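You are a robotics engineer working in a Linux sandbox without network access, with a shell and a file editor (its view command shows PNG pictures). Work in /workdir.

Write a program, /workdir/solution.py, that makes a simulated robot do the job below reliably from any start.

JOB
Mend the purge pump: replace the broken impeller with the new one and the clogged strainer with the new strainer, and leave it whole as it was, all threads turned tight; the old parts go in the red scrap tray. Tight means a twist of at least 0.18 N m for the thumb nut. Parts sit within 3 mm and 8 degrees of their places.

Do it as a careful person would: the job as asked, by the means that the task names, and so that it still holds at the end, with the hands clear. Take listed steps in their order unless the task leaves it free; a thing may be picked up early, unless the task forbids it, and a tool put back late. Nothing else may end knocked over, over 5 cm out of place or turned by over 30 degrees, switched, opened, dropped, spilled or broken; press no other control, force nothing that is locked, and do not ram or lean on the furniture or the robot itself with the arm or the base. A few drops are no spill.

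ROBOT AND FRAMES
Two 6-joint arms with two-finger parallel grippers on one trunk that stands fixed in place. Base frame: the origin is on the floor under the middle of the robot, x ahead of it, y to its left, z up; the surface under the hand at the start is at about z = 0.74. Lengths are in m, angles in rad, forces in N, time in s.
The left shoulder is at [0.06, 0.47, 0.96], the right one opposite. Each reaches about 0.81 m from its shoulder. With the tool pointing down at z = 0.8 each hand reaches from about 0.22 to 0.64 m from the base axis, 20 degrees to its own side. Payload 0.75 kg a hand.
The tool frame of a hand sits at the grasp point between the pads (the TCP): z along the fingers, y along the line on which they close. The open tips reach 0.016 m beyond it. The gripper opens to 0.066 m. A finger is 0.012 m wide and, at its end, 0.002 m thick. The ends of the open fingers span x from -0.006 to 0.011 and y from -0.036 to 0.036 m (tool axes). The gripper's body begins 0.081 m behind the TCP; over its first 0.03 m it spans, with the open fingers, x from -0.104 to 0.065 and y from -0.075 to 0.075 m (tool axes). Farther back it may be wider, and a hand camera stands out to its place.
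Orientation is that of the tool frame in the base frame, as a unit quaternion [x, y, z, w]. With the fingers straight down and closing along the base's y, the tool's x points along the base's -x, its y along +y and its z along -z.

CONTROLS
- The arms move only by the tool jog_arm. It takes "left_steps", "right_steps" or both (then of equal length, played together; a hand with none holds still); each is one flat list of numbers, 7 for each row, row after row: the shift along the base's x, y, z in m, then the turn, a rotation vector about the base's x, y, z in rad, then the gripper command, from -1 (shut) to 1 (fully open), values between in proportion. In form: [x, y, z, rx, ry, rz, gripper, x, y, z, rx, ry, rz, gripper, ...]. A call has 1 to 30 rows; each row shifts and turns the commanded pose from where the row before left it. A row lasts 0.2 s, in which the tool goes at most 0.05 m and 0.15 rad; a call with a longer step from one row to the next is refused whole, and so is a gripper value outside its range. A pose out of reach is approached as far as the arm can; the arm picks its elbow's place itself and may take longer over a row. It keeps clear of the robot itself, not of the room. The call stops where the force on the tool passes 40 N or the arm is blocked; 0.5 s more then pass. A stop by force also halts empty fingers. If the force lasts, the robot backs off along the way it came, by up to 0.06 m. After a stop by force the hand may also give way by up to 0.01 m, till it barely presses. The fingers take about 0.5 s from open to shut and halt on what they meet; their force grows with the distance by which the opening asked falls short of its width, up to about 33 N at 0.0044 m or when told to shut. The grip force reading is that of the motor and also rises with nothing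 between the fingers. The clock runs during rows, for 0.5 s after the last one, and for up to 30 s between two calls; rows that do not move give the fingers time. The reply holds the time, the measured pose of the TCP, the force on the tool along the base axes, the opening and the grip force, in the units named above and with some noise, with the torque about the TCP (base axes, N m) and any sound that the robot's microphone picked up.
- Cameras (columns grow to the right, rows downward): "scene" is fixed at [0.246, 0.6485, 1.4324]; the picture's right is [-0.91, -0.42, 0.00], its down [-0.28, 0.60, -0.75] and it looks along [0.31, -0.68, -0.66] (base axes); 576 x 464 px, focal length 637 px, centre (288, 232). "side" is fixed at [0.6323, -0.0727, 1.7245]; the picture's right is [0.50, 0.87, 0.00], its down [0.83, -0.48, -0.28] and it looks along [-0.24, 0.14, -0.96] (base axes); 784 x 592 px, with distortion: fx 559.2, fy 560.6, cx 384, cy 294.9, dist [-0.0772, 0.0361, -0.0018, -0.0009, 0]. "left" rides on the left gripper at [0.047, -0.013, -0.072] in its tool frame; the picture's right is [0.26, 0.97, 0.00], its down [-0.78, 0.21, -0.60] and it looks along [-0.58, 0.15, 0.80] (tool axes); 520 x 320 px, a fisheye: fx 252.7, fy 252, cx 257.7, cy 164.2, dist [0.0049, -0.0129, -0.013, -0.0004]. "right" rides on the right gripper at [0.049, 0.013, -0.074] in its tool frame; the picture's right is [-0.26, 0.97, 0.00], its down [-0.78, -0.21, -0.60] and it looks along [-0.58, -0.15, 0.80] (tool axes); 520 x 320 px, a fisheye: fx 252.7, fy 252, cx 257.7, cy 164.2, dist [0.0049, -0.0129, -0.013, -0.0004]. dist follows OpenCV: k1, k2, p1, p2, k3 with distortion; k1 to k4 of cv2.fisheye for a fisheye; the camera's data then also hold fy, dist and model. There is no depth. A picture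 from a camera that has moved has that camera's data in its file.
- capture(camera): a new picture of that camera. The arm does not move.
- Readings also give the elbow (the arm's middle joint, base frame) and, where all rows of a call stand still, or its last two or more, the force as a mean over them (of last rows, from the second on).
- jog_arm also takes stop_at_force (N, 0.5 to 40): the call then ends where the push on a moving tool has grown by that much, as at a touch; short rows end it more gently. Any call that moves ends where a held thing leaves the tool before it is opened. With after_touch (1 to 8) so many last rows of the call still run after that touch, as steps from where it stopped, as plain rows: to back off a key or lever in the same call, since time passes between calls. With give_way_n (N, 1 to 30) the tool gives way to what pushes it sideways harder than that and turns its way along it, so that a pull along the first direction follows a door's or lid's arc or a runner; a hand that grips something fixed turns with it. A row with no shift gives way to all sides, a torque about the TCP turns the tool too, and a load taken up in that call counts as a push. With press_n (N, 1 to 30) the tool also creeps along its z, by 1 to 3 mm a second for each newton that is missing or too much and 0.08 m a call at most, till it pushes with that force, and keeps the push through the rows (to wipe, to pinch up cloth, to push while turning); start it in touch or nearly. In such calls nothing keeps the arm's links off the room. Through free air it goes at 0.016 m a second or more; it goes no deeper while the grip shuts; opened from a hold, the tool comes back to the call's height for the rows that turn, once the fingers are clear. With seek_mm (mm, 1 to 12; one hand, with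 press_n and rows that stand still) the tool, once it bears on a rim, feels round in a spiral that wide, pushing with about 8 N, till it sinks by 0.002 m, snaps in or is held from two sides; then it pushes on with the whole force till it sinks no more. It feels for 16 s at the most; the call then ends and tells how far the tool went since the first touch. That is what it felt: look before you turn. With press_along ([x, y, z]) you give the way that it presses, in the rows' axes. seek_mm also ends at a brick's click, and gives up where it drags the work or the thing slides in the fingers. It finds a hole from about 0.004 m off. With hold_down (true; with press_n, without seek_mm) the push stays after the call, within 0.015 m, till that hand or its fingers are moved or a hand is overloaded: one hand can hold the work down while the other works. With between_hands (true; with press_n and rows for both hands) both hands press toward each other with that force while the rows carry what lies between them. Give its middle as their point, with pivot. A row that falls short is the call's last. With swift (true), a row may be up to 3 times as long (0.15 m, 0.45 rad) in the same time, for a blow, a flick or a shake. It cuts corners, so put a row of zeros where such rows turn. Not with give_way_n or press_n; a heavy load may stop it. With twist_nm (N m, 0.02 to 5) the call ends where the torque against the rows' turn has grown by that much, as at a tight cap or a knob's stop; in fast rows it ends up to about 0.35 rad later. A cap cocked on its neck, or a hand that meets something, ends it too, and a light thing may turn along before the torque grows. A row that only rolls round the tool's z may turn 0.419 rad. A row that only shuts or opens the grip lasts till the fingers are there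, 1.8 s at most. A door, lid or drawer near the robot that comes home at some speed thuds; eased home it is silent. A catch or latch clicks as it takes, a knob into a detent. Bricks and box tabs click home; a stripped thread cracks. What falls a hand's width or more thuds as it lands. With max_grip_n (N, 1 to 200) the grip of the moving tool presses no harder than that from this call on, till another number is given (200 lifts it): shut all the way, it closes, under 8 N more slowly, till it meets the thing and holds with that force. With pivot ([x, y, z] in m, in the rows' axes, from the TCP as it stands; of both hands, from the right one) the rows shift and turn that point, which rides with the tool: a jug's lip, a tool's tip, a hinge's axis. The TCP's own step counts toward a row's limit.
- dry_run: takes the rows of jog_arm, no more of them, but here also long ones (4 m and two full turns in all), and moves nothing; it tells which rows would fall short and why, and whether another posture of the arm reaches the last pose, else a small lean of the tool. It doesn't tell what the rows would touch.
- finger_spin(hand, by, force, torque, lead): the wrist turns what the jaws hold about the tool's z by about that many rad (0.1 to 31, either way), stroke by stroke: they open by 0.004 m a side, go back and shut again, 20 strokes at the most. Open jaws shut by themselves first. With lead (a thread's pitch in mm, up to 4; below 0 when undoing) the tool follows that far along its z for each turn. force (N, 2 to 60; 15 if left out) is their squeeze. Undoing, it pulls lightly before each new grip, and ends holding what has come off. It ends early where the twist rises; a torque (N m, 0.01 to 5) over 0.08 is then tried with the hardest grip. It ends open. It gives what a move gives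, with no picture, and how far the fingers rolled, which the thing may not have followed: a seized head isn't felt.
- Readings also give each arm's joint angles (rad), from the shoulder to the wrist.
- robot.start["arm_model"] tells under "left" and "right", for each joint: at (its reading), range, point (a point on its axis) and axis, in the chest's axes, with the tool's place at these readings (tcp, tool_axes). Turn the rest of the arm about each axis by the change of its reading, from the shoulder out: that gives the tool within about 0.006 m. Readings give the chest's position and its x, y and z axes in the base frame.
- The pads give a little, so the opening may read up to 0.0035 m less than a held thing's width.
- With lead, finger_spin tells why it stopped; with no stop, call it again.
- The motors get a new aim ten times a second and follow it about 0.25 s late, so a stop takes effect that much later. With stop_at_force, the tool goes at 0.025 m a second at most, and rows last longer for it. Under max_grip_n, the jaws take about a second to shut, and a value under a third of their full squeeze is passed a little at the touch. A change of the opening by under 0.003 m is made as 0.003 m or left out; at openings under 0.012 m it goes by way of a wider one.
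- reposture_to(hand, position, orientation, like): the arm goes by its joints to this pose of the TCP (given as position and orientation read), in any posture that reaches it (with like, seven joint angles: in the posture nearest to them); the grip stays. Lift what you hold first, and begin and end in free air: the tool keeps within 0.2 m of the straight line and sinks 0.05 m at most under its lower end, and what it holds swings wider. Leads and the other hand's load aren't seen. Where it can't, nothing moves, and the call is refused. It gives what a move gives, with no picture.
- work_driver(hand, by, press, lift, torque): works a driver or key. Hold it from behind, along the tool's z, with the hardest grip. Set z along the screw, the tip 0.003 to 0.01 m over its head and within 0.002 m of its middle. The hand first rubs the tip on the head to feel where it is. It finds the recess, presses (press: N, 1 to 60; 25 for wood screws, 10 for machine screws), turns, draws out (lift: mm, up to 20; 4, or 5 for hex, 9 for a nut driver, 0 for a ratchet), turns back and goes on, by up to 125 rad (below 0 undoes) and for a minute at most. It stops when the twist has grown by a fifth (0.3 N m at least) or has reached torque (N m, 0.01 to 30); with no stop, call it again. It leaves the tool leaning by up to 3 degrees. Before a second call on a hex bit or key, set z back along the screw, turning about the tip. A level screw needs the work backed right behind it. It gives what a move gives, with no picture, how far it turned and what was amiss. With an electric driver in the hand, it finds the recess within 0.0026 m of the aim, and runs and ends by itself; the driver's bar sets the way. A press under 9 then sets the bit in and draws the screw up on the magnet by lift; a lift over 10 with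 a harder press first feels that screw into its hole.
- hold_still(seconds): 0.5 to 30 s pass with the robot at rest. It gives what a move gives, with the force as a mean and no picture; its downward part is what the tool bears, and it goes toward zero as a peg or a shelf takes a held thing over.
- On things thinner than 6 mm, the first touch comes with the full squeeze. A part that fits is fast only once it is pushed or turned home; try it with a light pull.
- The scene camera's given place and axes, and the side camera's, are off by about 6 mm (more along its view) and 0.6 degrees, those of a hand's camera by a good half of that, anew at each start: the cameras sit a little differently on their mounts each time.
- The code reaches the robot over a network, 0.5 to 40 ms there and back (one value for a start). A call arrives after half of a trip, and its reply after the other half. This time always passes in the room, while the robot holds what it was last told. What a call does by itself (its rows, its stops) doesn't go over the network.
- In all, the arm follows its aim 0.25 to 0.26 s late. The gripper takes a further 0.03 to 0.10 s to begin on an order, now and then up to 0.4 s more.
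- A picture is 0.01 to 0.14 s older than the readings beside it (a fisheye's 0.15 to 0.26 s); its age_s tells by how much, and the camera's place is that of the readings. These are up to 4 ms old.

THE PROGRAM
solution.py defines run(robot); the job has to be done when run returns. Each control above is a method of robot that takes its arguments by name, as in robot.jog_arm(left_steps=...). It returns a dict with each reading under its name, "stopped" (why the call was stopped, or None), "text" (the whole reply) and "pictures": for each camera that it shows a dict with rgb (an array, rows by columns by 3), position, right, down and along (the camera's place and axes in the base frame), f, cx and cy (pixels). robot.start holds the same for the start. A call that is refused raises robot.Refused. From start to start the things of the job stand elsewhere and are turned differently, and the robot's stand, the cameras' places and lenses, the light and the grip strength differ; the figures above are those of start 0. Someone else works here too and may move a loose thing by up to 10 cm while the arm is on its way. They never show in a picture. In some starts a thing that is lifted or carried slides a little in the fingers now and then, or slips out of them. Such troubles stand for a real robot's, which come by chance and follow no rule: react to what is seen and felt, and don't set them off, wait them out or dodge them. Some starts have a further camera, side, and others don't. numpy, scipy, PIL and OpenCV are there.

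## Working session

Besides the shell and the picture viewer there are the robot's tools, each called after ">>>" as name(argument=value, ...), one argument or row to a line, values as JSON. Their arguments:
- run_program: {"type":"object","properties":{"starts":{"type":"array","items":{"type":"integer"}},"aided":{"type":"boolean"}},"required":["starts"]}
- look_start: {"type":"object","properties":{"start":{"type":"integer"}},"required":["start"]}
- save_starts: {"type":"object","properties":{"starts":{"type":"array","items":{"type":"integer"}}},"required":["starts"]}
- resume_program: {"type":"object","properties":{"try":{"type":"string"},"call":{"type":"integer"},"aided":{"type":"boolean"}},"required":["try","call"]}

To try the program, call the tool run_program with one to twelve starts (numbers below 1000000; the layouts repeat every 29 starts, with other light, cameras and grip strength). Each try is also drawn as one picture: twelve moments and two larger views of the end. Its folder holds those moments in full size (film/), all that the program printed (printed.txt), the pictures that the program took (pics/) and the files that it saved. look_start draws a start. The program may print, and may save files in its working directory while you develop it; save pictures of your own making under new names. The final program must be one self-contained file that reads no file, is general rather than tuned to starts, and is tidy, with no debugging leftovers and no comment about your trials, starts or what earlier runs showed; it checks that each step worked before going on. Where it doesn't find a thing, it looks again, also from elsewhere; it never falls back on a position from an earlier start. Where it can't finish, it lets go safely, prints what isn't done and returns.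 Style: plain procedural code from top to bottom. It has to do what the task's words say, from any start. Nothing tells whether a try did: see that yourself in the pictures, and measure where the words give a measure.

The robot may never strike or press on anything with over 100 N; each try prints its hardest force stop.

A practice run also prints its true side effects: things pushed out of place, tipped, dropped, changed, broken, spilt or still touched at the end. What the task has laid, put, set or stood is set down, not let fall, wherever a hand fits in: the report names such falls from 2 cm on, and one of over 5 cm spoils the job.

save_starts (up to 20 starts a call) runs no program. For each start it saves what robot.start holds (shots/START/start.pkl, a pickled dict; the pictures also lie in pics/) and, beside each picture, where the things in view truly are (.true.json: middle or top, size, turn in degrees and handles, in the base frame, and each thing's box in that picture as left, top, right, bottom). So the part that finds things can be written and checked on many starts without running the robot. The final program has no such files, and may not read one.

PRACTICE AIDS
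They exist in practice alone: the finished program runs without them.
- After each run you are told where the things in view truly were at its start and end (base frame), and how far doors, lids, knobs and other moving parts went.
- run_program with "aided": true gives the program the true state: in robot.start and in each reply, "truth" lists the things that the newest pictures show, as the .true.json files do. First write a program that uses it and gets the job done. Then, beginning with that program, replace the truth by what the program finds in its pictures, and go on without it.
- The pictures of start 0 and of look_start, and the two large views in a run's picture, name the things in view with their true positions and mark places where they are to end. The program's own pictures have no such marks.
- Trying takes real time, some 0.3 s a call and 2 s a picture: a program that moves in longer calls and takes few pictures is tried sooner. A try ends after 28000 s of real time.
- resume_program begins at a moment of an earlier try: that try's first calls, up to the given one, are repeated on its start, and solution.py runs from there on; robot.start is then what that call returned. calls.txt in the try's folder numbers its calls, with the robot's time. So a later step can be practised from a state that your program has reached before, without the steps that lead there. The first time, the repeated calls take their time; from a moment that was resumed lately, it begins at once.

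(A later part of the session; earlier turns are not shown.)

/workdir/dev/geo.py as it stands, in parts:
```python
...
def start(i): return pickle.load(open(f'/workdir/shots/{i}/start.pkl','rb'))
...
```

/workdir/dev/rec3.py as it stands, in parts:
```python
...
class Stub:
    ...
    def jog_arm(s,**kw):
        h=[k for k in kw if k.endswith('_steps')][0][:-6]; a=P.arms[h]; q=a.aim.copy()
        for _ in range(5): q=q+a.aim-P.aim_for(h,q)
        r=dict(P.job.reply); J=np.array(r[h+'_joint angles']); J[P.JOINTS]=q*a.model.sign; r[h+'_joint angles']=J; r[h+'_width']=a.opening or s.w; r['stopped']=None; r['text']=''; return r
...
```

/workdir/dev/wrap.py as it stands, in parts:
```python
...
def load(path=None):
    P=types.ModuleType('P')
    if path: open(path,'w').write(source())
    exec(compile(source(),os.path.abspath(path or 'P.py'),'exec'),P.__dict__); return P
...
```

>>> run_program(
  starts=[123,124,125,126,127,128,129,130,131,132,133,134],
)

```text
start 123: the program ran to its end; ended at 1014 s after 658 calls; force stops 0; side effects: none; picture: runs/028_start123/film.png
truly, at the start (base frame, m): purge pump body middle [0.438, 0.047, 0.793], turned -94.0 degrees; new impeller middle [0.568, 0.121, 0.762], turned -21.0 degrees; new strainer middle [0.412, 0.285, 0.763], turned -132.0 degrees; pump cover middle [0.438, 0.047, 0.826], turned -94.0 degrees; thumb nut middle [0.443, 0.113, 0.832], turned -94.0 degrees; thumb nut middle [0.433, -0.019, 0.832], turned -94.0 degrees; red scrap tray top [0.5, -0.155, 0.753], turned -90.0 degrees; purge pump parts board middle [0.43, 0.08, 0.744], turned -90.0 degrees; red scrap tray middle [0.5, -0.155, 0.761], turned -90.0 degrees; red long-sleeved top middle [0.5, 0.498, 0.768],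 its own corners (two of the hem, then the upper outer ends) [[0.513, 0.414, 0.744], [0.469, 0.423, 0.741], [0.427, 0.502, 0.755], [0.498, 0.558, 0.755]], the middle of its top edge [0.419, 0.519, 0.753], 15% lying open; folded teal t-shirt middle [0.373, -0.358, 0.771], turned -89.0 degrees; folded teal t-shirt middle [0.367, -0.353, 0.75], turned -91.0 degrees
truly, at the end (base frame, m): purge pump body middle [0.435, 0.042, 0.793], turned -96.0 degrees; new impeller middle [0.437, 0.064, 0.816], turned -36.0 degrees; new strainer middle [0.432, 0.014, 0.817], turned -159.0 degrees; pump cover middle [0.436, 0.042, 0.826], turned -96.0 degrees; thumb nut middle [0.441, 0.108, 0.832], turned 117.0 degrees; thumb nut middle [0.429, -0.023, 0.832], turned -48.0 degrees; broken impeller middle [0.507, -0.126, 0.766], turned -114.0 degrees; clogged strainer middle [0.483, -0.182, 0.767], turned -112.0 degrees; red scrap tray top [0.502, -0.153, 0.753], turned -90.0 degrees; folded teal t-shirt middle [0.373, -0.358, 0.771], turned -89.0 degrees; folded teal t-shirt middle [0.367, -0.353, 0.75], turned -91.0 degrees; red long-sleeved top middle [0.5, 0.498, 0.768], its own corners (two of the hem, then the upper outer ends) [[0.513, 0.414, 0.744], [0.469, 0.423, 0.741], [0.427, 0.502, 0.755], [0.498, 0.558, 0.755]], the middle of its top edge [0.419, 0.519, 0.753], 15% lying open; yellow t-shirt middle [0.593, -0.345, 0.769], its own corners (two of the hem, then the upper outer ends) [[0.642, -0.365, 0.742], [0.576, -0.36, 0.741], [0.508, -0.365, 0.741], [0.659, -0.307, 0.741]], the middle of its top edge [0.539, -0.33, 0.762], 20% lying open; red scrap tray middle [0.502, -0.153, 0.761], turned -90.0 degrees; purge pump parts board middle [0.432, 0.082, 0.744], turned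 -90.0 degrees
The pump is mended.

start 124: the program ran to its end; ended at 1050 s after 695 calls; force stops 0; side effects: none; picture: runs/028_start124/film.png
truly, at the start (base frame, m): purge pump body middle [0.458, -0.02, 0.793], turned -95.0 degrees; new impeller middle [0.622, 0.1, 0.762], turned -14.0 degrees; new strainer middle [0.429, 0.226, 0.763], turned 77.0 degrees; pump cover middle [0.458, -0.02, 0.826], turned -95.0 degrees; thumb nut middle [0.463, 0.046, 0.832], turned -95.0 degrees; thumb nut middle [0.452, -0.086, 0.832], turned -95.0 degrees; red scrap tray top [0.55, -0.205, 0.753], turned -90.0 degrees; purge pump parts board middle [0.48, 0.03, 0.744], turned -90.0 degrees; red scrap tray middle [0.55, -0.205, 0.761], turned -90.0 degrees; folded teal t-shirt middle [0.423, -0.408, 0.771], turned -89.0 degrees; folded teal t-shirt middle [0.417, -0.403, 0.75], turned -91.0 degrees
truly, at the end (base frame, m): purge pump body middle [0.468, -0.03, 0.793], turned -99.0 degrees; new impeller middle [0.471, -0.009, 0.816], turned -33.0 degrees; new strainer middle [0.464, -0.058, 0.817], turned 50.0 degrees; pump cover middle [0.469, -0.031, 0.826], turned -99.0 degrees; thumb nut middle [0.479, 0.035, 0.832], turned 39.0 degrees; thumb nut middle [0.458, -0.096, 0.832], turned 19.0 degrees; broken impeller middle [0.558, -0.183, 0.766], turned -121.0 degrees; clogged strainer middle [0.552, -0.231, 0.767], turned -119.0 degrees; red scrap tray top [0.553, -0.207, 0.753], turned -90.0 degrees; folded teal t-shirt middle [0.423, -0.408, 0.771], turned -89.0 degrees; folded teal t-shirt middle [0.417, -0.403, 0.75], turned -91.0 degrees; red long-sleeved top middle [0.55, 0.448, 0.768], its own corners (two of the hem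, then the upper outer ends) [[0.563, 0.364, 0.744], [0.519, 0.373, 0.741], [0.477, 0.452, 0.755], [0.548, 0.508, 0.755]], the middle of its top edge [0.469, 0.469, 0.753], 15% lying open; red scrap tray middle [0.553, -0.207, 0.761], turned -90.0 degrees; yellow t-shirt middle [0.643, -0.395, 0.769], its own corners (two of the hem, then the upper outer ends) [[0.692, -0.415, 0.742], [0.626, -0.41, 0.741], [0.558, -0.415, 0.741], [0.709, -0.357, 0.741]], the middle of its top edge [0.589, -0.38, 0.762], 20% lying open
The pump is mended.

start 125: the program ran to its end; ended at 978 s after 642 calls; force stops 0; side effects: none; picture: runs/028_start125/film.png
truly, at the start (base frame, m): purge pump body middle [0.442, -0.044, 0.793], turned -76.0 degrees; new impeller middle [0.577, -0.013, 0.762], turned -95.0 degrees; new strainer middle [0.436, 0.181, 0.763], turned 74.0 degrees; pump cover middle [0.442, -0.044, 0.826], turned -76.0 degrees; thumb nut middle [0.426, 0.02, 0.832], turned -76.0 degrees; thumb nut middle [0.458, -0.108, 0.832], turned -76.0 degrees; red scrap tray top [0.55, -0.255, 0.753], turned -90.0 degrees; purge pump parts board middle [0.48, -0.02, 0.744], turned -90.0 degrees
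truly, at the end (base frame, m): purge pump body middle [0.442, -0.045, 0.793], turned -75.0 degrees; new impeller middle [0.436, -0.023, 0.816], turned -117.0 degrees; new strainer middle [0.449, -0.073, 0.817], turned 39.0 degrees; pump cover middle [0.442, -0.044, 0.826], turned -75.0 degrees; thumb nut middle [0.425, 0.019, 0.832], turned 57.0 degrees; thumb nut middle [0.459, -0.109, 0.832], turned 30.0 degrees; broken impeller middle [0.557, -0.275, 0.766], turned -108.0 degrees; clogged strainer middle [0.572, -0.224, 0.767], turned -99.0 degrees; red scrap tray top [0.553, -0.254, 0.753], turned -90.0 degrees; folded teal t-shirt middle [0.423, -0.458, 0.771], turned -89.0 degrees; folded teal t-shirt middle [0.416, -0.453, 0.75], turned -91.0 degrees; red long-sleeved top middle [0.55, 0.398, 0.768], its own corners (two of the hem, then the upper outer ends) [[0.563, 0.314, 0.744], [0.519, 0.323, 0.741], [0.477, 0.402, 0.755], [0.548, 0.458, 0.755]], the middle of its top edge [0.469, 0.419, 0.753], 15% lying open; red scrap tray middle [0.553, -0.254, 0.761], turned -90.0 degrees; yellow t-shirt middle [0.643, -0.445, 0.769], its own corners (two of the hem, then the upper outer ends) [[0.692, -0.465, 0.742], [0.626, -0.46, 0.741], [0.558, -0.465, 0.741], [0.709, -0.407, 0.741]], the middle of its top edge [0.589, -0.43, 0.762], 20% lying open
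The pump is mended.

start 126: the program ran to its end; ended at 914 s after 600 calls; force stops 0; side effects: none; picture: runs/028_start126/film.png
truly, at the start (base frame, m): purge pump body middle [0.42, 0.0, 0.793], turned -83.0 degrees; new impeller middle [0.512, 0.153, 0.762], turned -34.0 degrees; new strainer middle [0.369, 0.147, 0.763], turned 112.0 degrees; pump cover middle [0.42, 0.0, 0.826], turned -83.0 degrees; thumb nut middle [0.412, 0.066, 0.832], turned -83.0 degrees; thumb nut middle [0.428, -0.065, 0.832], turned -83.0 degrees; red scrap tray top [0.5, -0.205, 0.753], turned -90.0 degrees; purge pump parts board middle [0.43, 0.03, 0.744], turned -90.0 degrees; red scrap tray middle [0.5, -0.205, 0.761], turned -90.0 degrees; folded teal t-shirt middle [0.373, -0.408, 0.771], turned -89.0 degrees; folded teal t-shirt middle [0.367, -0.402, 0.75], turned -91.0 degrees
truly, at the end (base frame, m): purge pump body middle [0.424, 0.0, 0.793], turned -82.0 degrees; new impeller middle [0.421, 0.021, 0.816], turned -50.0 degrees; new strainer middle [0.429, -0.029, 0.817], turned 106.0 degrees; pump cover middle [0.425, 0.001, 0.826], turned -82.0 degrees; thumb nut middle [0.415, 0.065, 0.832], turned 55.0 degrees; thumb nut middle [0.434, -0.065, 0.832], turned -1.0 degrees; broken impeller middle [0.502, -0.229, 0.766], turned -107.0 degrees; clogged strainer middle [0.518, -0.177, 0.767], turned -100.0 degrees; red scrap tray top [0.503, -0.205, 0.753], turned -90.0 degrees; folded teal t-shirt middle [0.373, -0.408, 0.771], turned -89.0 degrees; folded teal t-shirt middle [0.367, -0.402, 0.75], turned -91.0 degrees; red long-sleeved top middle [0.5, 0.448, 0.768], its own corners (two of the hem, then the upper outer ends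) [[0.513, 0.364, 0.744], [0.469, 0.373, 0.741], [0.427, 0.452, 0.755], [0.498, 0.508, 0.755]], the middle of its top edge [0.419, 0.469, 0.753], 15% lying open; yellow t-shirt middle [0.594, -0.395, 0.769], its own corners (two of the hem, then the upper outer ends) [[0.642, -0.415, 0.742], [0.576, -0.409, 0.741], [0.508, -0.415, 0.741], [0.659, -0.357, 0.741]], the middle of its top edge [0.539, -0.38, 0.762], 20% lying open; red scrap tray middle [0.503, -0.205, 0.761], turned -90.0 degrees
Trouble trying to screw the right nut tight: the right arm fell short
The pump is mended.

start 127: the program ran to its end; ended at 910 s after 598 calls; force stops 0; side effects: none; picture: runs/028_start127/film.png
truly, at the start (base frame, m): purge pump body middle [0.407, -0.001, 0.793], turned -71.0 degrees; new impeller middle [0.562, 0.057, 0.762], turned 26.0 degrees; new strainer middle [0.394, 0.179, 0.763], turned -108.0 degrees; pump cover middle [0.407, -0.001, 0.826], turned -71.0 degrees; thumb nut middle [0.386, 0.062, 0.832], turned -71.0 degrees; thumb nut middle [0.428, -0.063, 0.832], turned -71.0 degrees; red scrap tray top [0.499, -0.256, 0.753], turned -90.0 degrees; purge pump parts board middle [0.431, -0.02, 0.744], turned -90.0 degrees; red scrap tray middle [0.499, -0.256, 0.761], turned -90.0 degrees; red long-sleeved top middle [0.5, 0.398, 0.768], its own corners (two of the hem, then the upper outer ends) [[0.513, 0.314, 0.744], [0.469, 0.323, 0.741], [0.427, 0.402, 0.755], [0.498, 0.458, 0.755]], the middle of its top edge [0.419, 0.419, 0.753], 15% lying open; folded teal t-shirt middle [0.373, -0.458, 0.771], turned -89.0 degrees; folded teal t-shirt middle [0.366, -0.453, 0.75], turned -91.0 degrees
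truly, at the end (base frame, m): purge pump body middle [0.411, 0.001, 0.793], turned -71.0 degrees; new impeller middle [0.404, 0.022, 0.816], turned 14.0 degrees; new strainer middle [0.42, -0.025, 0.817], turned -121.0 degrees; pump cover middle [0.412, 0.002, 0.826], turned -71.0 degrees; thumb nut middle [0.389, 0.063, 0.832], turned 96.0 degrees; thumb nut middle [0.433, -0.061, 0.832], turned 48.0 degrees; broken impeller middle [0.505, -0.229, 0.766], turned -97.0 degrees; clogged strainer middle [0.482, -0.284, 0.767], turned -98.0 degrees; red scrap tray top [0.501, -0.256, 0.753], turned -90.0 degrees; folded teal t-shirt middle [0.373, -0.458, 0.771], turned -89.0 degrees; folded teal t-shirt middle [0.366, -0.453, 0.75], turned -91.0 degrees; red long-sleeved top middle [0.5, 0.398, 0.768], its own corners (two of the hem, then the upper outer ends) [[0.513, 0.314, 0.744], [0.469, 0.323, 0.741], [0.427, 0.402, 0.755], [0.498, 0.458, 0.755]], the middle of its top edge [0.419, 0.419, 0.753], 15% lying open; red scrap tray middle [0.501, -0.256, 0.761], turned -90.0 degrees; yellow t-shirt middle [0.593, -0.445, 0.769], its own corners (two of the hem, then the upper outer ends) [[0.642, -0.465, 0.742], [0.576, -0.46, 0.741], [0.508, -0.465, 0.741], [0.659, -0.407, 0.741]], the middle of its top edge [0.539, -0.43, 0.762], 20% lying open
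The pump is mended.

start 128: the program ran to its end; ended at 1164 s after 744 calls; force stops 0; side effects: none; picture: runs/028_start128/film.png
truly, at the start (base frame, m): purge pump body middle [0.424, 0.036, 0.793], turned -46.0 degrees; new impeller middle [0.51, 0.279, 0.762], turned 0.0 degrees; new strainer middle [0.293, 0.079, 0.763], turned -176.0 degrees; pump cover middle [0.424, 0.036, 0.826], turned -46.0 degrees; thumb nut middle [0.378, 0.083, 0.832], turned -46.0 degrees; thumb nut middle [0.47, -0.011, 0.832], turned -46.0 degrees; red scrap tray top [0.45, -0.155, 0.753], turned -90.0 degrees; red scrap tray middle [0.45, -0.155, 0.761], turned -90.0 degrees; purge pump parts board middle [0.38, 0.08, 0.744], turned -90.0 degrees; folded teal t-shirt middle [0.323, -0.358, 0.771], turned -89.0 degrees; folded teal t-shirt middle [0.317, -0.353, 0.75], turned -91.0 degrees; yellow t-shirt middle [0.543, -0.345, 0.769], its own corners (two of the hem, then the upper outer ends) [[0.592, -0.365, 0.742], [0.526, -0.36, 0.741], [0.458, -0.365, 0.741], [0.609, -0.307, 0.741]], the middle of its top edge [0.489, -0.33, 0.762], 20% lying open; red long-sleeved top middle [0.45, 0.498, 0.768], its own corners (two of the hem, then the upper outer ends) [[0.463, 0.414, 0.744], [0.419, 0.423, 0.741], [0.377, 0.502, 0.755], [0.448, 0.558, 0.755]], the middle of its top edge [0.369, 0.519, 0.753], 15% lying open
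truly, at the end (base frame, m): purge pump body middle [0.424, 0.032, 0.793], turned -47.0 degrees; new impeller middle [0.41, 0.048, 0.816], turned 7.0 degrees; new strainer middle [0.444, 0.011, 0.817], turned -134.0 degrees; pump cover middle [0.425, 0.032, 0.826], turned -47.0 degrees; thumb nut middle [0.38, 0.08, 0.832], turned 117.0 degrees; thumb nut middle [0.469, -0.016, 0.832], turned 36.0 degrees; broken impeller middle [0.451, -0.127, 0.766], turned -100.0 degrees; clogged strainer middle [0.428, -0.185, 0.767], turned -100.0 degrees; red scrap tray top [0.452, -0.154, 0.753], turned -90.0 degrees; folded teal t-shirt middle [0.323, -0.358, 0.771], turned -89.0 degrees; folded teal t-shirt middle [0.317, -0.353, 0.75], turned -91.0 degrees; red long-sleeved top middle [0.45, 0.498, 0.768], its own corners (two of the hem, then the upper outer ends) [[0.463, 0.414, 0.744], [0.419, 0.423, 0.741], [0.377, 0.502, 0.755], [0.448, 0.558, 0.755]], the middle of its top edge [0.369, 0.519, 0.753], 15% lying open; yellow t-shirt middle [0.543, -0.345, 0.769], its own corners (two of the hem, then the upper outer ends) [[0.592, -0.365, 0.742], [0.526, -0.36, 0.741], [0.458, -0.365, 0.741], [0.609, -0.307, 0.741]], the middle of its top edge [0.489, -0.33, 0.762], 20% lying open; red scrap tray middle [0.452, -0.154, 0.761], turned -90.0 degrees; purge pump parts board middle [0.382, 0.081, 0.744], turned -90.0 degrees
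Trouble trying to take off the left nut: the left arm stopped in row 6 (left hand): the held thing left the tool; the commanded pose is now the measured one
The pump is mended.

start 129: the program ran to its end; ended at 1126 s after 724 calls; force stops 0; side effects: none; picture: runs/028_start129/film.png
truly, at the start (base frame, m): purge pump body middle [0.465, -0.025, 0.793], turned -84.0 degrees; new impeller middle [0.525, 0.12, 0.762], turned 22.0 degrees; new strainer middle [0.389, 0.152, 0.763], turned 167.0 degrees; pump cover middle [0.465, -0.025, 0.826], turned -84.0 degrees; thumb nut middle [0.458, 0.041, 0.832], turned -84.0 degrees; thumb nut middle [0.472, -0.091, 0.832], turned -84.0 degrees; red scrap tray top [0.5, -0.205, 0.753], turned -90.0 degrees; purge pump parts board middle [0.43, 0.03, 0.744], turned -90.0 degrees; red scrap tray middle [0.5, -0.205, 0.761], turned -90.0 degrees; folded teal t-shirt middle [0.373, -0.408, 0.771], turned -89.0 degrees; folded teal t-shirt middle [0.367, -0.402, 0.75], turned -91.0 degrees
truly, at the end (base frame, m): purge pump body middle [0.466, -0.023, 0.793], turned -85.0 degrees; new impeller middle [0.464, -0.001, 0.816], turned 11.0 degrees; new strainer middle [0.468, -0.052, 0.817], turned 153.0 degrees; pump cover middle [0.466, -0.022, 0.826], turned -85.0 degrees; thumb nut middle [0.46, 0.043, 0.832], turned 72.0 degrees; thumb nut middle [0.471, -0.089, 0.832], turned 15.0 degrees; broken impeller middle [0.505, -0.179, 0.766], turned -111.0 degrees; clogged strainer middle [0.481, -0.233, 0.767], turned -94.0 degrees; red scrap tray top [0.502, -0.205, 0.753], turned -90.0 degrees; folded teal t-shirt middle [0.373, -0.408, 0.771], turned -89.0 degrees; folded teal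 t-shirt middle [0.367, -0.402, 0.75], turned -91.0 degrees; red long-sleeved top middle [0.5, 0.448, 0.768], its own corners (two of the hem, then the upper outer ends) [[0.513, 0.364, 0.744], [0.469, 0.373, 0.741], [0.427, 0.452, 0.755], [0.498, 0.508, 0.755]], the middle of its top edge [0.419, 0.469, 0.753], 15% lying open; yellow t-shirt middle [0.594, -0.395, 0.769], its own corners (two of the hem, then the upper outer ends) [[0.642, -0.415, 0.742], [0.576, -0.409, 0.741], [0.508, -0.415, 0.741], [0.659, -0.357, 0.741]], the middle of its top edge [0.539, -0.38, 0.762], 20% lying open; red scrap tray middle [0.502, -0.205, 0.761], turned -90.0 degrees
Trouble trying to fit the cover: the right arm stopped in row 5 (right hand): the held thing left the tool; the commanded pose is now the measured one
The pump is mended.

start 130: the program ran to its end; ended at 1098 s after 711 calls; force stops 0; side effects: none; picture: runs/028_start130/film.png
truly, at the start (base frame, m): purge pump body middle [0.375, 0.033, 0.793], turned -89.0 degrees; new impeller middle [0.5, 0.053, 0.762], turned 20.0 degrees; new strainer middle [0.359, 0.212, 0.763], turned 86.0 degrees; pump cover middle [0.375, 0.033, 0.826], turned -89.0 degrees; thumb nut middle [0.374, 0.099, 0.832], turned -89.0 degrees; thumb nut middle [0.376, -0.033, 0.832], turned -89.0 degrees; red scrap tray top [0.503, -0.154, 0.753], turned -89.0 degrees; purge pump parts board middle [0.431, 0.08, 0.744], turned -89.0 degrees; red scrap tray middle [0.503, -0.154, 0.761], turned -89.0 degrees; folded teal t-shirt middle [0.373, -0.358, 0.771], turned -89.0 degrees; folded teal t-shirt middle [0.367, -0.353, 0.75], turned -91.0 degrees
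truly, at the end (base frame, m): purge pump body middle [0.38, 0.055, 0.793], turned -81.0 degrees; new impeller middle [0.377, 0.076, 0.816], turned 20.0 degrees; new strainer middle [0.385, 0.026, 0.817], turned 67.0 degrees; pump cover middle [0.381, 0.054, 0.826], turned -81.0 degrees; thumb nut middle [0.371, 0.12, 0.832], turned 45.0 degrees; thumb nut middle [0.39, -0.011, 0.832], turned -116.0 degrees; broken impeller middle [0.508, -0.112, 0.766], turned -102.0 degrees; clogged strainer middle [0.487, -0.166, 0.767], turned -102.0 degrees; red scrap tray top [0.505, -0.137, 0.753], turned -89.0 degrees; folded teal t-shirt middle [0.373, -0.358, 0.771], turned -89.0 degrees; folded teal t-shirt middle [0.367, -0.353, 0.75], turned -91.0 degrees; red long-sleeved top middle [0.5, 0.498, 0.768], its own corners (two of the hem, then the upper outer ends) [[0.512, 0.417, 0.745], [0.469, 0.423, 0.741], [0.427, 0.502, 0.755], [0.498, 0.558, 0.755]], the middle of its top edge [0.419, 0.519, 0.753], 15% lying open; yellow t-shirt middle [0.593, -0.345, 0.769], its own corners (two of the hem, then the upper outer ends) [[0.642, -0.365, 0.742], [0.576, -0.36, 0.741], [0.508, -0.365, 0.741], [0.659, -0.307, 0.741]], the middle of its top edge [0.539, -0.33, 0.762], 20% lying open; red scrap tray middle [0.505, -0.137, 0.761], turned -89.0 degrees; purge pump parts board middle [0.432, 0.097, 0.744], turned -89.0 degrees
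Trouble trying to take off the right nut: the right arm stopped in row 7 (right hand): the held thing left the tool; the commanded pose is now the measured one
Trouble trying to take off the right nut: the right arm stopped in row 5 (right hand): the held thing left the tool; the commanded pose is now the measured one
Trouble trying to take off the right nut: the right arm stopped in row 5 (right hand): the held thing left the tool; the commanded pose is now the measured one
Trouble trying to take off the right nut: the right arm stopped in row 5 (right hand): the held thing left the tool; the commanded pose is now the measured one
Trouble trying to take off the right nut: the right arm stopped in row 5 (right hand): the held thing left the tool; the commanded pose is now the measured one
Trouble trying to fit the cover: the cover is no longer between the fingers
Trouble trying to fit the cover: the left arm stopped in row 1 (left hand): the held thing left the tool; the commanded pose is now the measured one
The pump is mended.

start 131: the program ran to its end; ended at 948 s after 640 calls; force stops 0; side effects: none; picture: runs/028_start131/film.png
truly, at the start (base frame, m): purge pump body middle [0.445, -0.004, 0.793], turned -81.0 degrees; new impeller middle [0.586, 0.155, 0.762], turned 8.0 degrees; new strainer middle [0.362, 0.158, 0.763], turned 98.0 degrees; pump cover middle [0.445, -0.004, 0.826], turned -81.0 degrees; thumb nut middle [0.435, 0.061, 0.832], turned -81.0 degrees; thumb nut middle [0.455, -0.07, 0.832], turned -81.0 degrees; red scrap tray top [0.55, -0.255, 0.753], turned -90.0 degrees; purge pump parts board middle [0.48, -0.02, 0.744], turned -90.0 degrees; red scrap tray middle [0.55, -0.255, 0.761], turned -90.0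 degrees; folded teal t-shirt middle [0.423, -0.458, 0.771], turned -89.0 degrees; folded teal t-shirt middle [0.417, -0.452, 0.75], turned -91.0 degrees; red long-sleeved top middle [0.55, 0.398, 0.768], its own corners (two of the hem, then the upper outer ends) [[0.563, 0.314, 0.744], [0.519, 0.323, 0.741], [0.477, 0.402, 0.755], [0.548, 0.458, 0.755]], the middle of its top edge [0.469, 0.419, 0.753], 15% lying open
truly, at the end (base frame, m): purge pump body middle [0.42, -0.015, 0.793], turned -82.0 degrees; new impeller middle [0.417, 0.007, 0.816], turned -18.0 degrees; new strainer middle [0.424, -0.043, 0.817], turned 85.0 degrees; pump cover middle [0.421, -0.014, 0.826], turned -82.0 degrees; thumb nut middle [0.411, 0.051, 0.832], turned 20.0 degrees; thumb nut middle [0.355, -0.136, 0.758], turned -18.0 degrees; broken impeller middle [0.554, -0.229, 0.766], turned -100.0 degrees; clogged strainer middle [0.558, -0.28, 0.767], turned -106.0 degrees; red scrap tray top [0.552, -0.257, 0.753], turned -90.0 degrees; folded teal t-shirt middle [0.423, -0.458, 0.771], turned -89.0 degrees; folded teal t-shirt middle [0.417, -0.452, 0.75], turned -91.0 degrees; red long-sleeved top middle [0.55, 0.398, 0.768], its own corners (two of the hem, then the upper outer ends) [[0.563, 0.314, 0.744], [0.519, 0.323, 0.741], [0.477, 0.402, 0.755], [0.548, 0.458, 0.755]], the middle of its top edge [0.469, 0.419, 0.753], 15% lying open; red scrap tray middle [0.552, -0.257, 0.761], turned -90.0 degrees; yellow t-shirt middle [0.644, -0.445, 0.769], its own corners (two of the hem, then the upper outer ends) [[0.692, -0.465, 0.742], [0.626, -0.459, 0.741], [0.558, -0.465, 0.741], [0.709, -0.407, 0.741]], the middle of its top edge [0.589, -0.43, 0.762], 20% lying open
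Trouble trying to screw the left nut tight: the left arm fell short
Trouble trying to screw the left nut tight: the left arm fell short
Trouble trying to screw the left nut tight: the left arm fell short
Trouble trying to screw the left nut tight: the left arm fell short
Trouble trying to screw the left nut tight: the left arm fell short
Trouble trying to screw the left nut tight: the left arm fell short
Trouble trying to screw the left nut tight: the left arm fell short
Not done: screw the left nut tight; screw the right nut tight; put the pump back in its place

start 132: the program ran to its end; ended at 964 s after 621 calls; force stops 0; side effects: none; picture: runs/028_start132/film.png
truly, at the start (base frame, m): purge pump body middle [0.406, 0.012, 0.793], turned -114.0 degrees; new impeller middle [0.572, 0.018, 0.762], turned -99.0 degrees; new strainer middle [0.372, 0.196, 0.763], turned -96.0 degrees; pump cover middle [0.406, 0.012, 0.826], turned -114.0 degrees; thumb nut middle [0.433, 0.072, 0.832], turned -114.0 degrees; thumb nut middle [0.379, -0.048, 0.832], turned -114.0 degrees; red scrap tray top [0.5, -0.205, 0.753], turned -90.0 degrees; red scrap tray middle [0.5, -0.205, 0.761], turned -90.0 degrees; purge pump parts board middle [0.43, 0.03, 0.744], turned -90.0 degrees; folded teal t-shirt middle [0.373, -0.408, 0.771], turned -89.0 degrees; folded teal t-shirt middle [0.367, -0.403, 0.75], turned -91.0 degrees; yellow t-shirt middle [0.593, -0.395, 0.769], its own corners (two of the hem, then the upper outer ends) [[0.642, -0.415, 0.742], [0.576, -0.41, 0.741], [0.508, -0.415, 0.741], [0.659, -0.357, 0.741]], the middle of its top edge [0.539, -0.38, 0.762], 20% lying open
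truly, at the end (base frame, m): purge pump body middle [0.409, 0.009, 0.793], turned -115.0 degrees; new impeller middle [0.418, 0.029, 0.816], turned -75.0 degrees; new strainer middle [0.397, -0.018, 0.817], turned -112.0 degrees; pump cover middle [0.408, 0.009, 0.826], turned -115.0 degrees; thumb nut middle [0.436, 0.069, 0.832], turned -61.0 degrees; thumb nut middle [0.381, -0.051, 0.832], turned -11.0 degrees; broken impeller middle [0.502, -0.231, 0.766], turned -139.0 degrees; clogged strainer middle [0.52, -0.177, 0.767], turned -135.0 degrees; red scrap tray top [0.501, -0.206, 0.753], turned -90.0 degrees; folded teal t-shirt middle [0.373, -0.408, 0.771], turned -89.0 degrees; folded teal t-shirt middle [0.367, -0.403, 0.75], turned -91.0 degrees; red long-sleeved top middle [0.5, 0.448, 0.768], its own corners (two of the hem, then the upper outer ends) [[0.513, 0.364, 0.744], [0.469, 0.373, 0.741], [0.427, 0.452, 0.755], [0.498, 0.508, 0.755]], the middle of its top edge [0.419, 0.469, 0.753], 15% lying open; yellow t-shirt middle [0.593, -0.395, 0.769], its own corners (two of the hem, then the upper outer ends) [[0.642, -0.415, 0.742], [0.576, -0.41, 0.741], [0.508, -0.415, 0.741], [0.659, -0.357, 0.741]], the middle of its top edge [0.539, -0.38, 0.762], 20% lying open; red scrap tray middle [0.501, -0.206, 0.761], turned -90.0 degrees
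The pump is mended.

start 133: the program ran to its end; ended at 1072 s after 696 calls; force stops 0; side effects: none; picture: runs/028_start133/film.png
truly, at the start (base frame, m): purge pump body middle [0.446, -0.041, 0.793], turned -86.0 degrees; new impeller middle [0.469, 0.212, 0.762], turned -9.0 degrees; new strainer middle [0.405, 0.175, 0.763], turned -18.0 degrees; pump cover middle [0.446, -0.041, 0.826], turned -86.0 degrees; thumb nut middle [0.441, 0.025, 0.832], turned -86.0 degrees; thumb nut middle [0.451, -0.107, 0.832], turned -86.0 degrees; red scrap tray top [0.5, -0.255, 0.753], turned -90.0 degrees; red scrap tray middle [0.5, -0.255, 0.761], turned -90.0 degrees; purge pump parts board middle [0.43, -0.02, 0.744], turned -90.0 degrees; folded teal t-shirt middle [0.373, -0.458, 0.771], turned -89.0 degrees; folded teal t-shirt middle [0.366, -0.453, 0.75], turned -91.0 degrees
truly, at the end (base frame, m): purge pump body middle [0.456, -0.048, 0.793], turned -87.0 degrees; new impeller middle [0.455, -0.026, 0.816], turned -33.0 degrees; new strainer middle [0.458, -0.076, 0.817], turned -36.0 degrees; pump cover middle [0.456, -0.047, 0.826], turned -87.0 degrees; thumb nut middle [0.452, 0.018, 0.832], turned 96.0 degrees; thumb nut middle [0.46, -0.113, 0.832], turned -41.0 degrees; broken impeller middle [0.507, -0.277, 0.766], turned -115.0 degrees; clogged strainer middle [0.525, -0.224, 0.767], turned -106.0 degrees; red scrap tray top [0.503, -0.255, 0.753], turned -90.0 degrees; folded teal t-shirt middle [0.373, -0.458, 0.771], turned -89.0 degrees; folded teal t-shirt middle [0.366, -0.453, 0.75], turned -91.0 degrees; red long-sleeved top middle [0.5, 0.398, 0.768], its own corners (two of the hem, then the upper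 outer ends) [[0.513, 0.314, 0.744], [0.469, 0.323, 0.741], [0.427, 0.402, 0.755], [0.498, 0.458, 0.755]], the middle of its top edge [0.419, 0.419, 0.753], 15% lying open; red scrap tray middle [0.503, -0.255, 0.761], turned -90.0 degrees; yellow t-shirt middle [0.593, -0.445, 0.769], its own corners (two of the hem, then the upper outer ends) [[0.642, -0.465, 0.742], [0.576, -0.46, 0.741], [0.508, -0.465, 0.741], [0.659, -0.407, 0.741]], the middle of its top edge [0.539, -0.43, 0.762], 20% lying open
The pump is mended.

start 134: the program ran to its end; ended at 1041 s after 671 calls; force stops 0; side effects: none; picture: runs/028_start134/film.png
truly, at the start (base frame, m): purge pump body middle [0.439, -0.06, 0.793], turned -120.0 degrees; new impeller middle [0.534, 0.21, 0.762], turned 37.0 degrees; new strainer middle [0.471, 0.106, 0.763], turned 116.0 degrees; pump cover middle [0.439, -0.06, 0.826], turned -120.0 degrees; thumb nut middle [0.472, -0.003, 0.832], turned -120.0 degrees; thumb nut middle [0.406, -0.117, 0.832], turned -120.0 degrees; red scrap tray top [0.55, -0.255, 0.753], turned -90.0 degrees; purge pump parts board middle [0.48, -0.02, 0.744], turned -90.0 degrees; red scrap tray middle [0.55, -0.255, 0.761], turned -90.0 degrees; folded teal t-shirt middle [0.423, -0.458, 0.771], turned -89.0 degrees; folded teal t-shirt middle [0.416, -0.453, 0.75], turned -91.0 degrees; red long-sleeved top middle [0.55, 0.398, 0.768], its own corners (two of the hem, then the upper outer ends) [[0.563, 0.314, 0.744], [0.519, 0.323, 0.741], [0.477, 0.402, 0.755], [0.548, 0.458, 0.755]], the middle of its top edge [0.469, 0.419, 0.753], 15% lying open; yellow t-shirt middle [0.643, -0.445, 0.769], its own corners (two of the hem, then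 the upper outer ends) [[0.692, -0.465, 0.742], [0.626, -0.46, 0.741], [0.558, -0.465, 0.741], [0.709, -0.407, 0.741]], the middle of its top edge [0.589, -0.43, 0.762], 20% lying open
truly, at the end (base frame, m): purge pump body middle [0.44, -0.056, 0.793], turned -118.0 degrees; new impeller middle [0.45, -0.036, 0.816], turned 6.0 degrees; new strainer middle [0.427, -0.082, 0.817], turned 92.0 degrees; pump cover middle [0.441, -0.056, 0.826], turned -118.0 degrees; thumb nut middle [0.471, 0.002, 0.832], turned -76.0 degrees; thumb nut middle [0.409, -0.114, 0.832], turned -49.0 degrees; broken impeller middle [0.554, -0.275, 0.766], turned -144.0 degrees; clogged strainer middle [0.575, -0.222, 0.767], turned -140.0 degrees; red scrap tray top [0.552, -0.254, 0.753], turned -90.0 degrees; folded teal t-shirt middle [0.423, -0.458, 0.771], turned -89.0 degrees; folded teal t-shirt middle [0.416, -0.453, 0.75], turned -91.0 degrees; red long-sleeved top middle [0.55, 0.398, 0.768], its own corners (two of the hem, then the upper outer ends) [[0.563, 0.314, 0.744], [0.519, 0.323, 0.741], [0.477, 0.402, 0.755], [0.548, 0.458, 0.755]], the middle of its top edge [0.469, 0.419, 0.753], 15% lying open; red scrap tray middle [0.552, -0.254, 0.761], turned -90.0 degrees; yellow t-shirt middle [0.643, -0.445, 0.769], its own corners (two of the hem, then the upper outer ends) [[0.692, -0.465, 0.742], [0.626, -0.46, 0.741], [0.558, -0.465, 0.741], [0.709, -0.407, 0.741]], the middle of its top edge [0.589, -0.43, 0.762], 20% lying open
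The pump is mended.
```

```bash
cd /workdir/runs; ls 028_start131; grep -n -i -E "reach|short" 028_start131/calls.txt | cut -c1-300 | head; tail -45 028_start131/calls.txt | cut -c1-220; cat 028_start131/printed.txt | head -3
```

```text
calls.txt
film
film.png
pics
printed.txt
solution.py
596 896.3 s capture
597 897.8 s jog_arm
598 899.0 s jog_arm
599 900.1 s jog_arm
600 901.3 s jog_arm
601 902.5 s jog_arm
602 904.8 s jog_arm
603 904.8 s capture
604 906.3 s jog_arm
605 907.4 s jog_arm
606 908.5 s jog_arm
607 908.5 s capture
608 910.4 s jog_arm
609 911.3 s jog_arm
610 912.0 s jog_arm
611 913.3 s jog_arm
612 914.0 s jog_arm
613 916.0 s jog_arm
614 916.7 s jog_arm
615 917.8 s jog_arm
616 919.9 s jog_arm
617 919.9 s capture
618 921.4 s jog_arm
619 921.4 s capture
620 922.8 s jog_arm
621 924.0 s jog_arm
622 925.1 s jog_arm
623 926.2 s jog_arm
624 927.3 s jog_arm
625 929.4 s jog_arm
626 929.4 s capture
627 930.9 s jog_arm
628 932.0 s jog_arm
629 933.1 s jog_arm
630 933.1 s capture
631 934.9 s jog_arm
632 935.6 s jog_arm
633 936.3 s jog_arm
634 938.1 s jog_arm
635 938.8 s jog_arm
636 940.7 s jog_arm
637 944.8 s jog_arm
638 945.5 s jog_arm
639 946.7 s jog_arm
640 948.2 s jog_arm
Trouble trying to screw the left nut tight: the left arm fell short
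Trouble trying to screw the left nut tight: the left arm fell short
Trouble trying to screw the left nut tight: the left arm fell short
```

View /workdir/runs/028_start131/film.png

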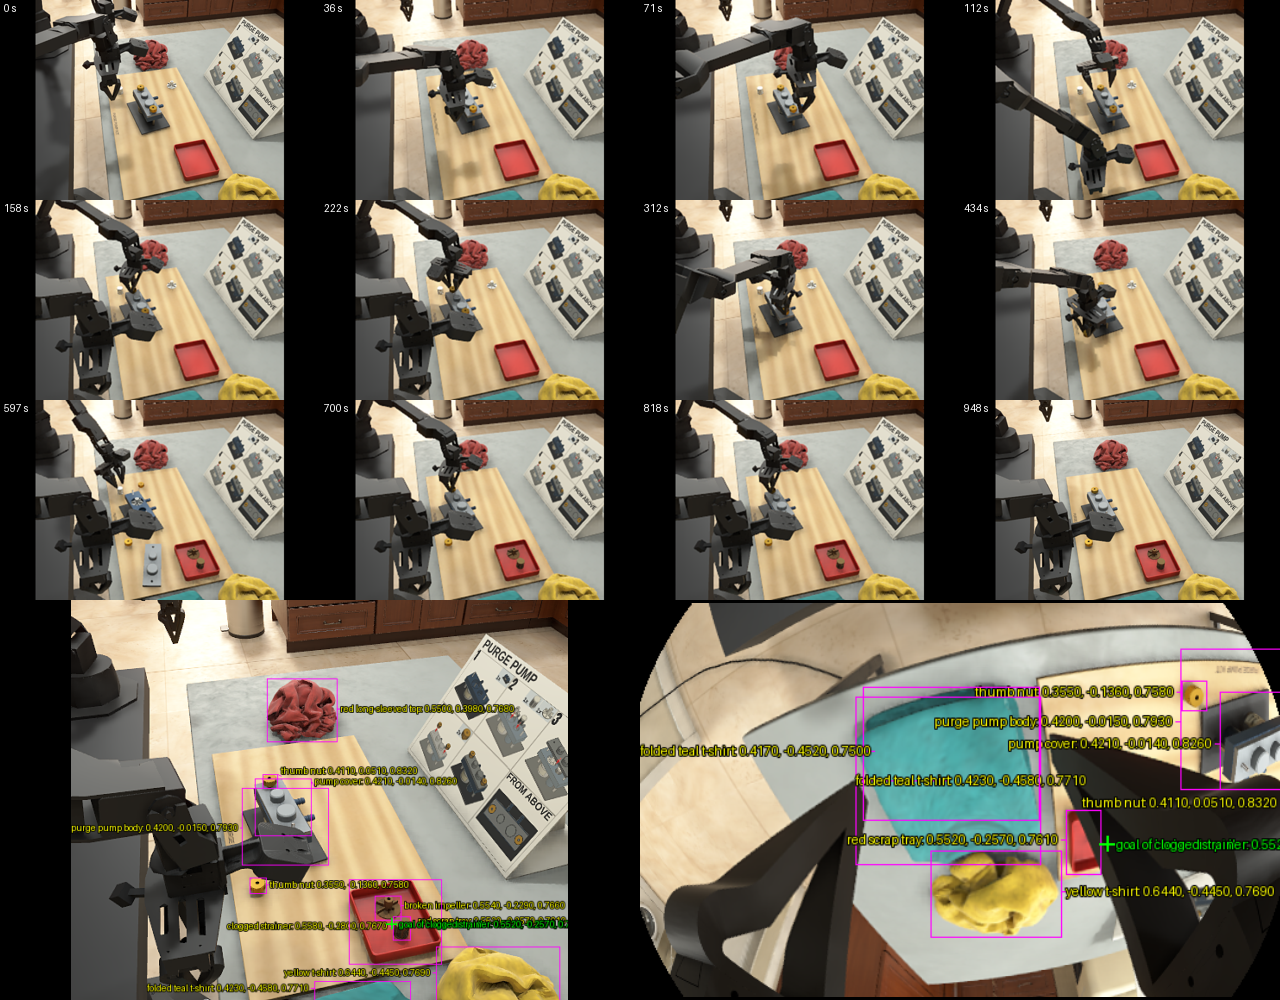

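```bash
cd /workdir/runs; grep -h "^  !" 0*/out.txt | grep -i reach | cut -c1-420 | sed 's/[0-9][0-9.]*/N/g' | sort | uniq -c | sort -rn | head; cat > ../solution.py <<'E'
def run(robot):
    print(robot.start["text"][:1500])
    r=robot.jog_arm(left_steps=[0,0,0,0,0,0,-1]); print(r["text"][:500])
E
```

```text
      7   ! N None ["right hand out of reach, approached as far as the arm can: row N (row N: the arm would meet the robot's body; short by N m and N rad)"]
      2   ! N None ['right hand out of reach, approached as far as the arm can: row N (row N: joint N at its end (N is at the shoulder); short by N m and N rad)']
      1   ! N None ['right hand out of reach, approached as far as the arm can: row N (row N: the arm is stretched; short by N m and N rad)']
```

>>> resume_program(
  try="028_start131",
  call=613,
)

```text
start 131: the program ran to its end; ended at 917 s after 1 calls; force stops 0; side effects: none; picture: runs/029_start131/film.png
truly, at the start (base frame, m): purge pump body middle [0.445, -0.004, 0.793], turned -81.0 degrees; new impeller middle [0.586, 0.155, 0.762], turned 8.0 degrees; new strainer middle [0.362, 0.158, 0.763], turned 98.0 degrees; pump cover middle [0.445, -0.004, 0.826], turned -81.0 degrees; thumb nut middle [0.435, 0.061, 0.832], turned -81.0 degrees; thumb nut middle [0.455, -0.07, 0.832], turned -81.0 degrees; red scrap tray top [0.55, -0.255, 0.753], turned -90.0 degrees; purge pump parts board middle [0.48, -0.02, 0.744], turned -90.0 degrees; red scrap tray middle [0.55, -0.255, 0.761], turned -90.0 degrees; folded teal t-shirt middle [0.423, -0.458, 0.771], turned -89.0 degrees; folded teal t-shirt middle [0.417, -0.452, 0.75], turned -91.0 degrees; red long-sleeved top middle [0.55, 0.398, 0.768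], its own corners (two of the hem, then the upper outer ends) [[0.563, 0.314, 0.744], [0.519, 0.323, 0.741], [0.477, 0.402, 0.755], [0.548, 0.458, 0.755]], the middle of its top edge [0.469, 0.419, 0.753], 15% lying open
truly, at the end (base frame, m): purge pump body middle [0.419, -0.014, 0.793], turned -81.0 degrees; new impeller middle [0.415, 0.007, 0.816], turned -18.0 degrees; new strainer middle [0.423, -0.042, 0.817], turned 86.0 degrees; pump cover middle [0.419, -0.013, 0.826], turned -81.0 degrees; thumb nut middle [0.408, 0.051, 0.832], turned 21.0 degrees; thumb nut middle [0.355, -0.136, 0.758], turned -18.0 degrees; broken impeller middle [0.554, -0.229, 0.766], turned -100.0 degrees; clogged strainer middle [0.558, -0.28, 0.767], turned -106.0 degrees; red scrap tray top [0.552, -0.257, 0.753], turned -90.0 degrees; purge pump parts board middle [0.482, -0.022, 0.744], turned -90.0 degrees; folded teal t-shirt middle [0.423, -0.458, 0.771], turned -89.0 degrees; folded teal t-shirt middle [0.417, -0.452, 0.75], turned -91.0 degrees; red scrap tray middle [0.552, -0.257, 0.761], turned -90.0 degrees; red long-sleeved top middle [0.55, 0.398, 0.768], its own corners (two of the hem, then the upper outer ends) [[0.563, 0.314, 0.744], [0.519, 0.323, 0.741], [0.477, 0.402, 0.755], [0.548, 0.458, 0.755]], the middle of its top edge [0.469, 0.419, 0.753], 15% lying open; yellow t-shirt middle [0.644, -0.445, 0.769], its own corners (two of the hem, then the upper outer ends) [[0.692, -0.465, 0.742], [0.626, -0.459, 0.741], [0.558, -0.465, 0.741], [0.709, -0.407, 0.741]], the middle of its top edge [0.589, -0.43, 0.762], 20% lying open
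time: 916.0
left_position: [0.406, 0.0533, 0.898]
left_orientation: [0.405, 0.914, 0.015, -0.008]
left_wrist_force: [0.5, -0.1, -1.9]
left_ft_torque: [-0.16, -0.07, -0.02]
left_width: 0.0339
left_gripper_force: 0.0
left_joint angles: [0.885, 0.761, 0.0, 0.939, -0.021, 1.471, 0.051]
left_elbow: [0.2179, 0.2769, 1.1359]
right_position: [0.2702, -0.4184, 1.0067]
right_orientation: [0.0, 1.0, 0.019, -0.022]
right_wrist_force: [1.0, 0.3, -0.2]
right_ft_torque: [-0.01, -0.02, 0.01]
right_width: 0.0654
right_gripper_force: 0.1
right_joint angles: [0.199, -0.435, 0.0, 2.176, 0.045, 1.435, 0.19]
right_elbow: [-0.011, -0.4839, 1.2571]
left joints allow a turn about the tool's z of: [2.967, -2.967]
chest position: [0.0, 0.0001, 0.96]
chest axes: [[1.0, 0.0, 0.0], [0.0, 1.0, 0.0], [0.0, 0.0, 1.0]]
time: 916.9
left_position: [0.406, 0.0533, 0.8982]
left_orientation: [0.405, 0.914, 0.015, -0.008]
left_wrist_force: [1.6, -1.8, -0.5]
left_mean force: [1.05, -0.69, -1.08]
left_ft_torque: [-0.09, 0.02, -0.01]
left_width: 0.0
left_gripper_force: 25.4
left_joint angles: [0.885, 0.761, 0.0, 0.939, -0.021, 1.471, 0.051]
left_elbow: [0.2179, 0.2769, 1.1359]
right_position: [0.2702, -0.4184, 1.0067]
right_orientation: [0.0, 1.0, 0.019, -0.022]
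right_wrist_force: [0.6, 0.6, 0.1]
right_mean force: [0.6
```

```bash
cat > /workdir/solution.py <<'E'
def run(robot):
    print("\n".join(l for l in robot.start["text"].split("\n") if not l.startswith(("right_","chest"))))
E
```

```text
(no output)
```

>>> resume_program(
  try="028_start131",
  call=611,
)

```text
start 131: the program ran to its end; ended at 913 s after 0 calls; force stops 0; side effects: none; picture: runs/030_start131/film.png
truly, at the start (base frame, m): purge pump body middle [0.445, -0.004, 0.793], turned -81.0 degrees; new impeller middle [0.586, 0.155, 0.762], turned 8.0 degrees; new strainer middle [0.362, 0.158, 0.763], turned 98.0 degrees; pump cover middle [0.445, -0.004, 0.826], turned -81.0 degrees; thumb nut middle [0.435, 0.061, 0.832], turned -81.0 degrees; thumb nut middle [0.455, -0.07, 0.832], turned -81.0 degrees; red scrap tray top [0.55, -0.255, 0.753], turned -90.0 degrees; purge pump parts board middle [0.48, -0.02, 0.744], turned -90.0 degrees; red scrap tray middle [0.55, -0.255, 0.761], turned -90.0 degrees; folded teal t-shirt middle [0.423, -0.458, 0.771], turned -89.0 degrees; folded teal t-shirt middle [0.417, -0.452, 0.75], turned -91.0 degrees; red long-sleeved top middle [0.55, 0.398, 0.768], its own corners (two of the hem, then the upper outer ends) [[0.563, 0.314, 0.744], [0.519, 0.323, 0.741], [0.477, 0.402, 0.755], [0.548, 0.458, 0.755]], the middle of its top edge [0.469, 0.419, 0.753], 15% lying open
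truly, at the end (base frame, m): purge pump body middle [0.419, -0.014, 0.793], turned -81.0 degrees; new impeller middle [0.415, 0.007, 0.816], turned -18.0 degrees; new strainer middle [0.423, -0.042, 0.817], turned 86.0 degrees; pump cover middle [0.419, -0.013, 0.826], turned -81.0 degrees; thumb nut middle [0.408, 0.051, 0.832], turned 21.0 degrees; thumb nut middle [0.355, -0.136, 0.758], turned -18.0 degrees; broken impeller middle [0.554, -0.229, 0.766], turned -100.0 degrees; clogged strainer middle [0.558, -0.28, 0.767], turned -106.0 degrees; red scrap tray top [0.552, -0.257, 0.753], turned -90.0 degrees; purge pump parts board middle [0.482, -0.022, 0.744], turned -90.0 degrees; folded teal t-shirt middle [0.423, -0.458, 0.771], turned -89.0 degrees; folded teal t-shirt middle [0.417, -0.452, 0.75], turned -91.0 degrees; red scrap tray middle [0.552, -0.257, 0.761], turned -90.0 degrees; red long-sleeved top middle [0.55, 0.398, 0.768], its own corners (two of the hem, then the upper outer ends) [[0.563, 0.314, 0.744], [0.519, 0.323, 0.741], [0.477, 0.402, 0.755], [0.548, 0.458, 0.755]], the middle of its top edge [0.469, 0.419, 0.753], 15% lying open; yellow t-shirt middle [0.644, -0.445, 0.769], its own corners (two of the hem, then the upper outer ends) [[0.692, -0.465, 0.742], [0.626, -0.459, 0.741], [0.558, -0.465, 0.741], [0.709, -0.407, 0.741]], the middle of its top edge [0.589, -0.43, 0.762], 20% lying open
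time: 913.3
left_position: [0.4055, 0.0565, 0.8487]
left_orientation: [0.407, 0.913, 0.014, -0.004]
left_wrist_force: [0.3, -0.2, 0.1]
left_ft_torque: [0.07, -0.02, -0.02]
left_width: 0.0339
left_gripper_force: 0.0
left_joint angles: [0.881, 0.785, 0.0, 1.059, -0.021, 1.318, 0.049]
left_elbow: [0.2219, 0.2739, 1.1299]
left hand out of reach, approached as far as the arm can: row 1 (row 1: the arm can't take that pose from this posture; short by 0.0 m and 0.052 rad)
left joints allow a turn about the tool's z of: [2.967, -2.967]
```

```bash
cd /workdir; cat > /tmp/g.py <<'E'
import pickle,glob,numpy as np,re,collections
C=collections.Counter(); ex=[]; near=[]
for f in sorted(glob.glob('/workdir/runs/02[157]_*/log.pkl')):
    L,F=pickle.load(open(f,'rb'))
    for n,name,kw,r in L:
        h='left' if 'left_steps' in kw else 'right'
        for l in r['text'].split('\n'):
            if not l.startswith(('left_','right_','chest','time')):
                C[re.sub(r'-?[\d.]+','N',l)[:90]]+=1
                if 'allow' in l: ex.append((r[l.split()[0]+'_joint angles'][6],l))
        q=r[h+'_joint angles']
        if .04<q[6]<.06 and 'twist_nm' in kw: near.append((f[14:26],n,q))
for k,v in C.most_common(20): print(v,k)
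print(ex[::max(1,len(ex)//12)]); print(len(near),near[:10])
E
python3 /tmp/g.py
```

```text
7188 left joints allow a turn about the tool's z of: [N, N]
6860 right joints allow a turn about the tool's z of: [N, N]
68 stops so far: N, the hardest at N N
17 heard: thud
5 stopped in row N (left hand): the held thing left the tool; the commanded pose is now the 
1 stopped in row N (right hand): the held thing left the tool; the commanded pose is now the
1 stopped in row N (right hand): the force on the tool passed its limit at N N (the readings
1 heard: thud, thud
[(0.22, "left joints allow a turn about the tool's z of: [3.142, -2.793]"), (-1.827, "right joints allow a turn about the tool's z of: [4.887, -1.222]"), (-0.03, "left joints allow a turn about the tool's z of: [2.967, -2.967]"), (-1.114, "left joints allow a turn about the tool's z of: [1.92, -4.189]"), (-1.351, "right joints allow a turn about the tool's z of: [4.363, -1.571]"), (0.166, "right joints allow a turn about the tool's z of: [2.793, -3.142]"), (-0.421, "right joints allow a turn about the tool's z of: [3.316, -2.618]"), (0.099, "right joints allow a turn about the tool's z of: [2.967, -3.142]"), (-0.799, "right joints allow a turn about the tool's z of: [3.84, -2.269]"), (-1.869, "right joints allow a turn about the tool's z of: [4.887, -1.047]"), (0.567, "right joints allow a turn about the tool's z of: [2.443, -3.491]"), (0.691, "right joints allow a turn about the tool's z of: [2.269, -3.665]"), (0.024, "right joints allow a turn about the tool's z of: [2.967, -2.967]")]
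25 [('021_start102', 508, [0.897, 0.784, 0.0, 1.059, 0.003, 1.318, 0.047]), ('021_start105', 663, [0.944, 0.646, 0.0, 1.326, -0.01, 1.143, 0.058]), ('021_start106', 471, [1.11, 0.815, 0.0, 0.997, 0.003, 1.333, 0.052]), ('021_start106', 509, [0.888, 0.382, 0.0, 1.759, -0.042, 1.016, 0.044]), ('021_start106', 520, [0.887, 0.389, 0.0, 1.759, -0.038, 1.012, 0.045]), ('021_start106', 522, [0.885, 0.387, 0.0, 1.761, -0.037, 1.011, 0.042]), ('021_start106', 524, [0.887, 0.387, 0.0, 1.759, -0.04, 1.012, 0.044]), ('021_start106', 525, [0.887, 0.387, 0.0, 1.759, -0.04, 1.012, 0.049]), ('021_start106', 527, [0.885, 0.387, 0.0, 1.761, -0.04, 1.012, 0.045]), ('021_start106', 533, [0.885, 0.387, 0.0, 1.759, -0.038, 1.011, 0.045])]
```

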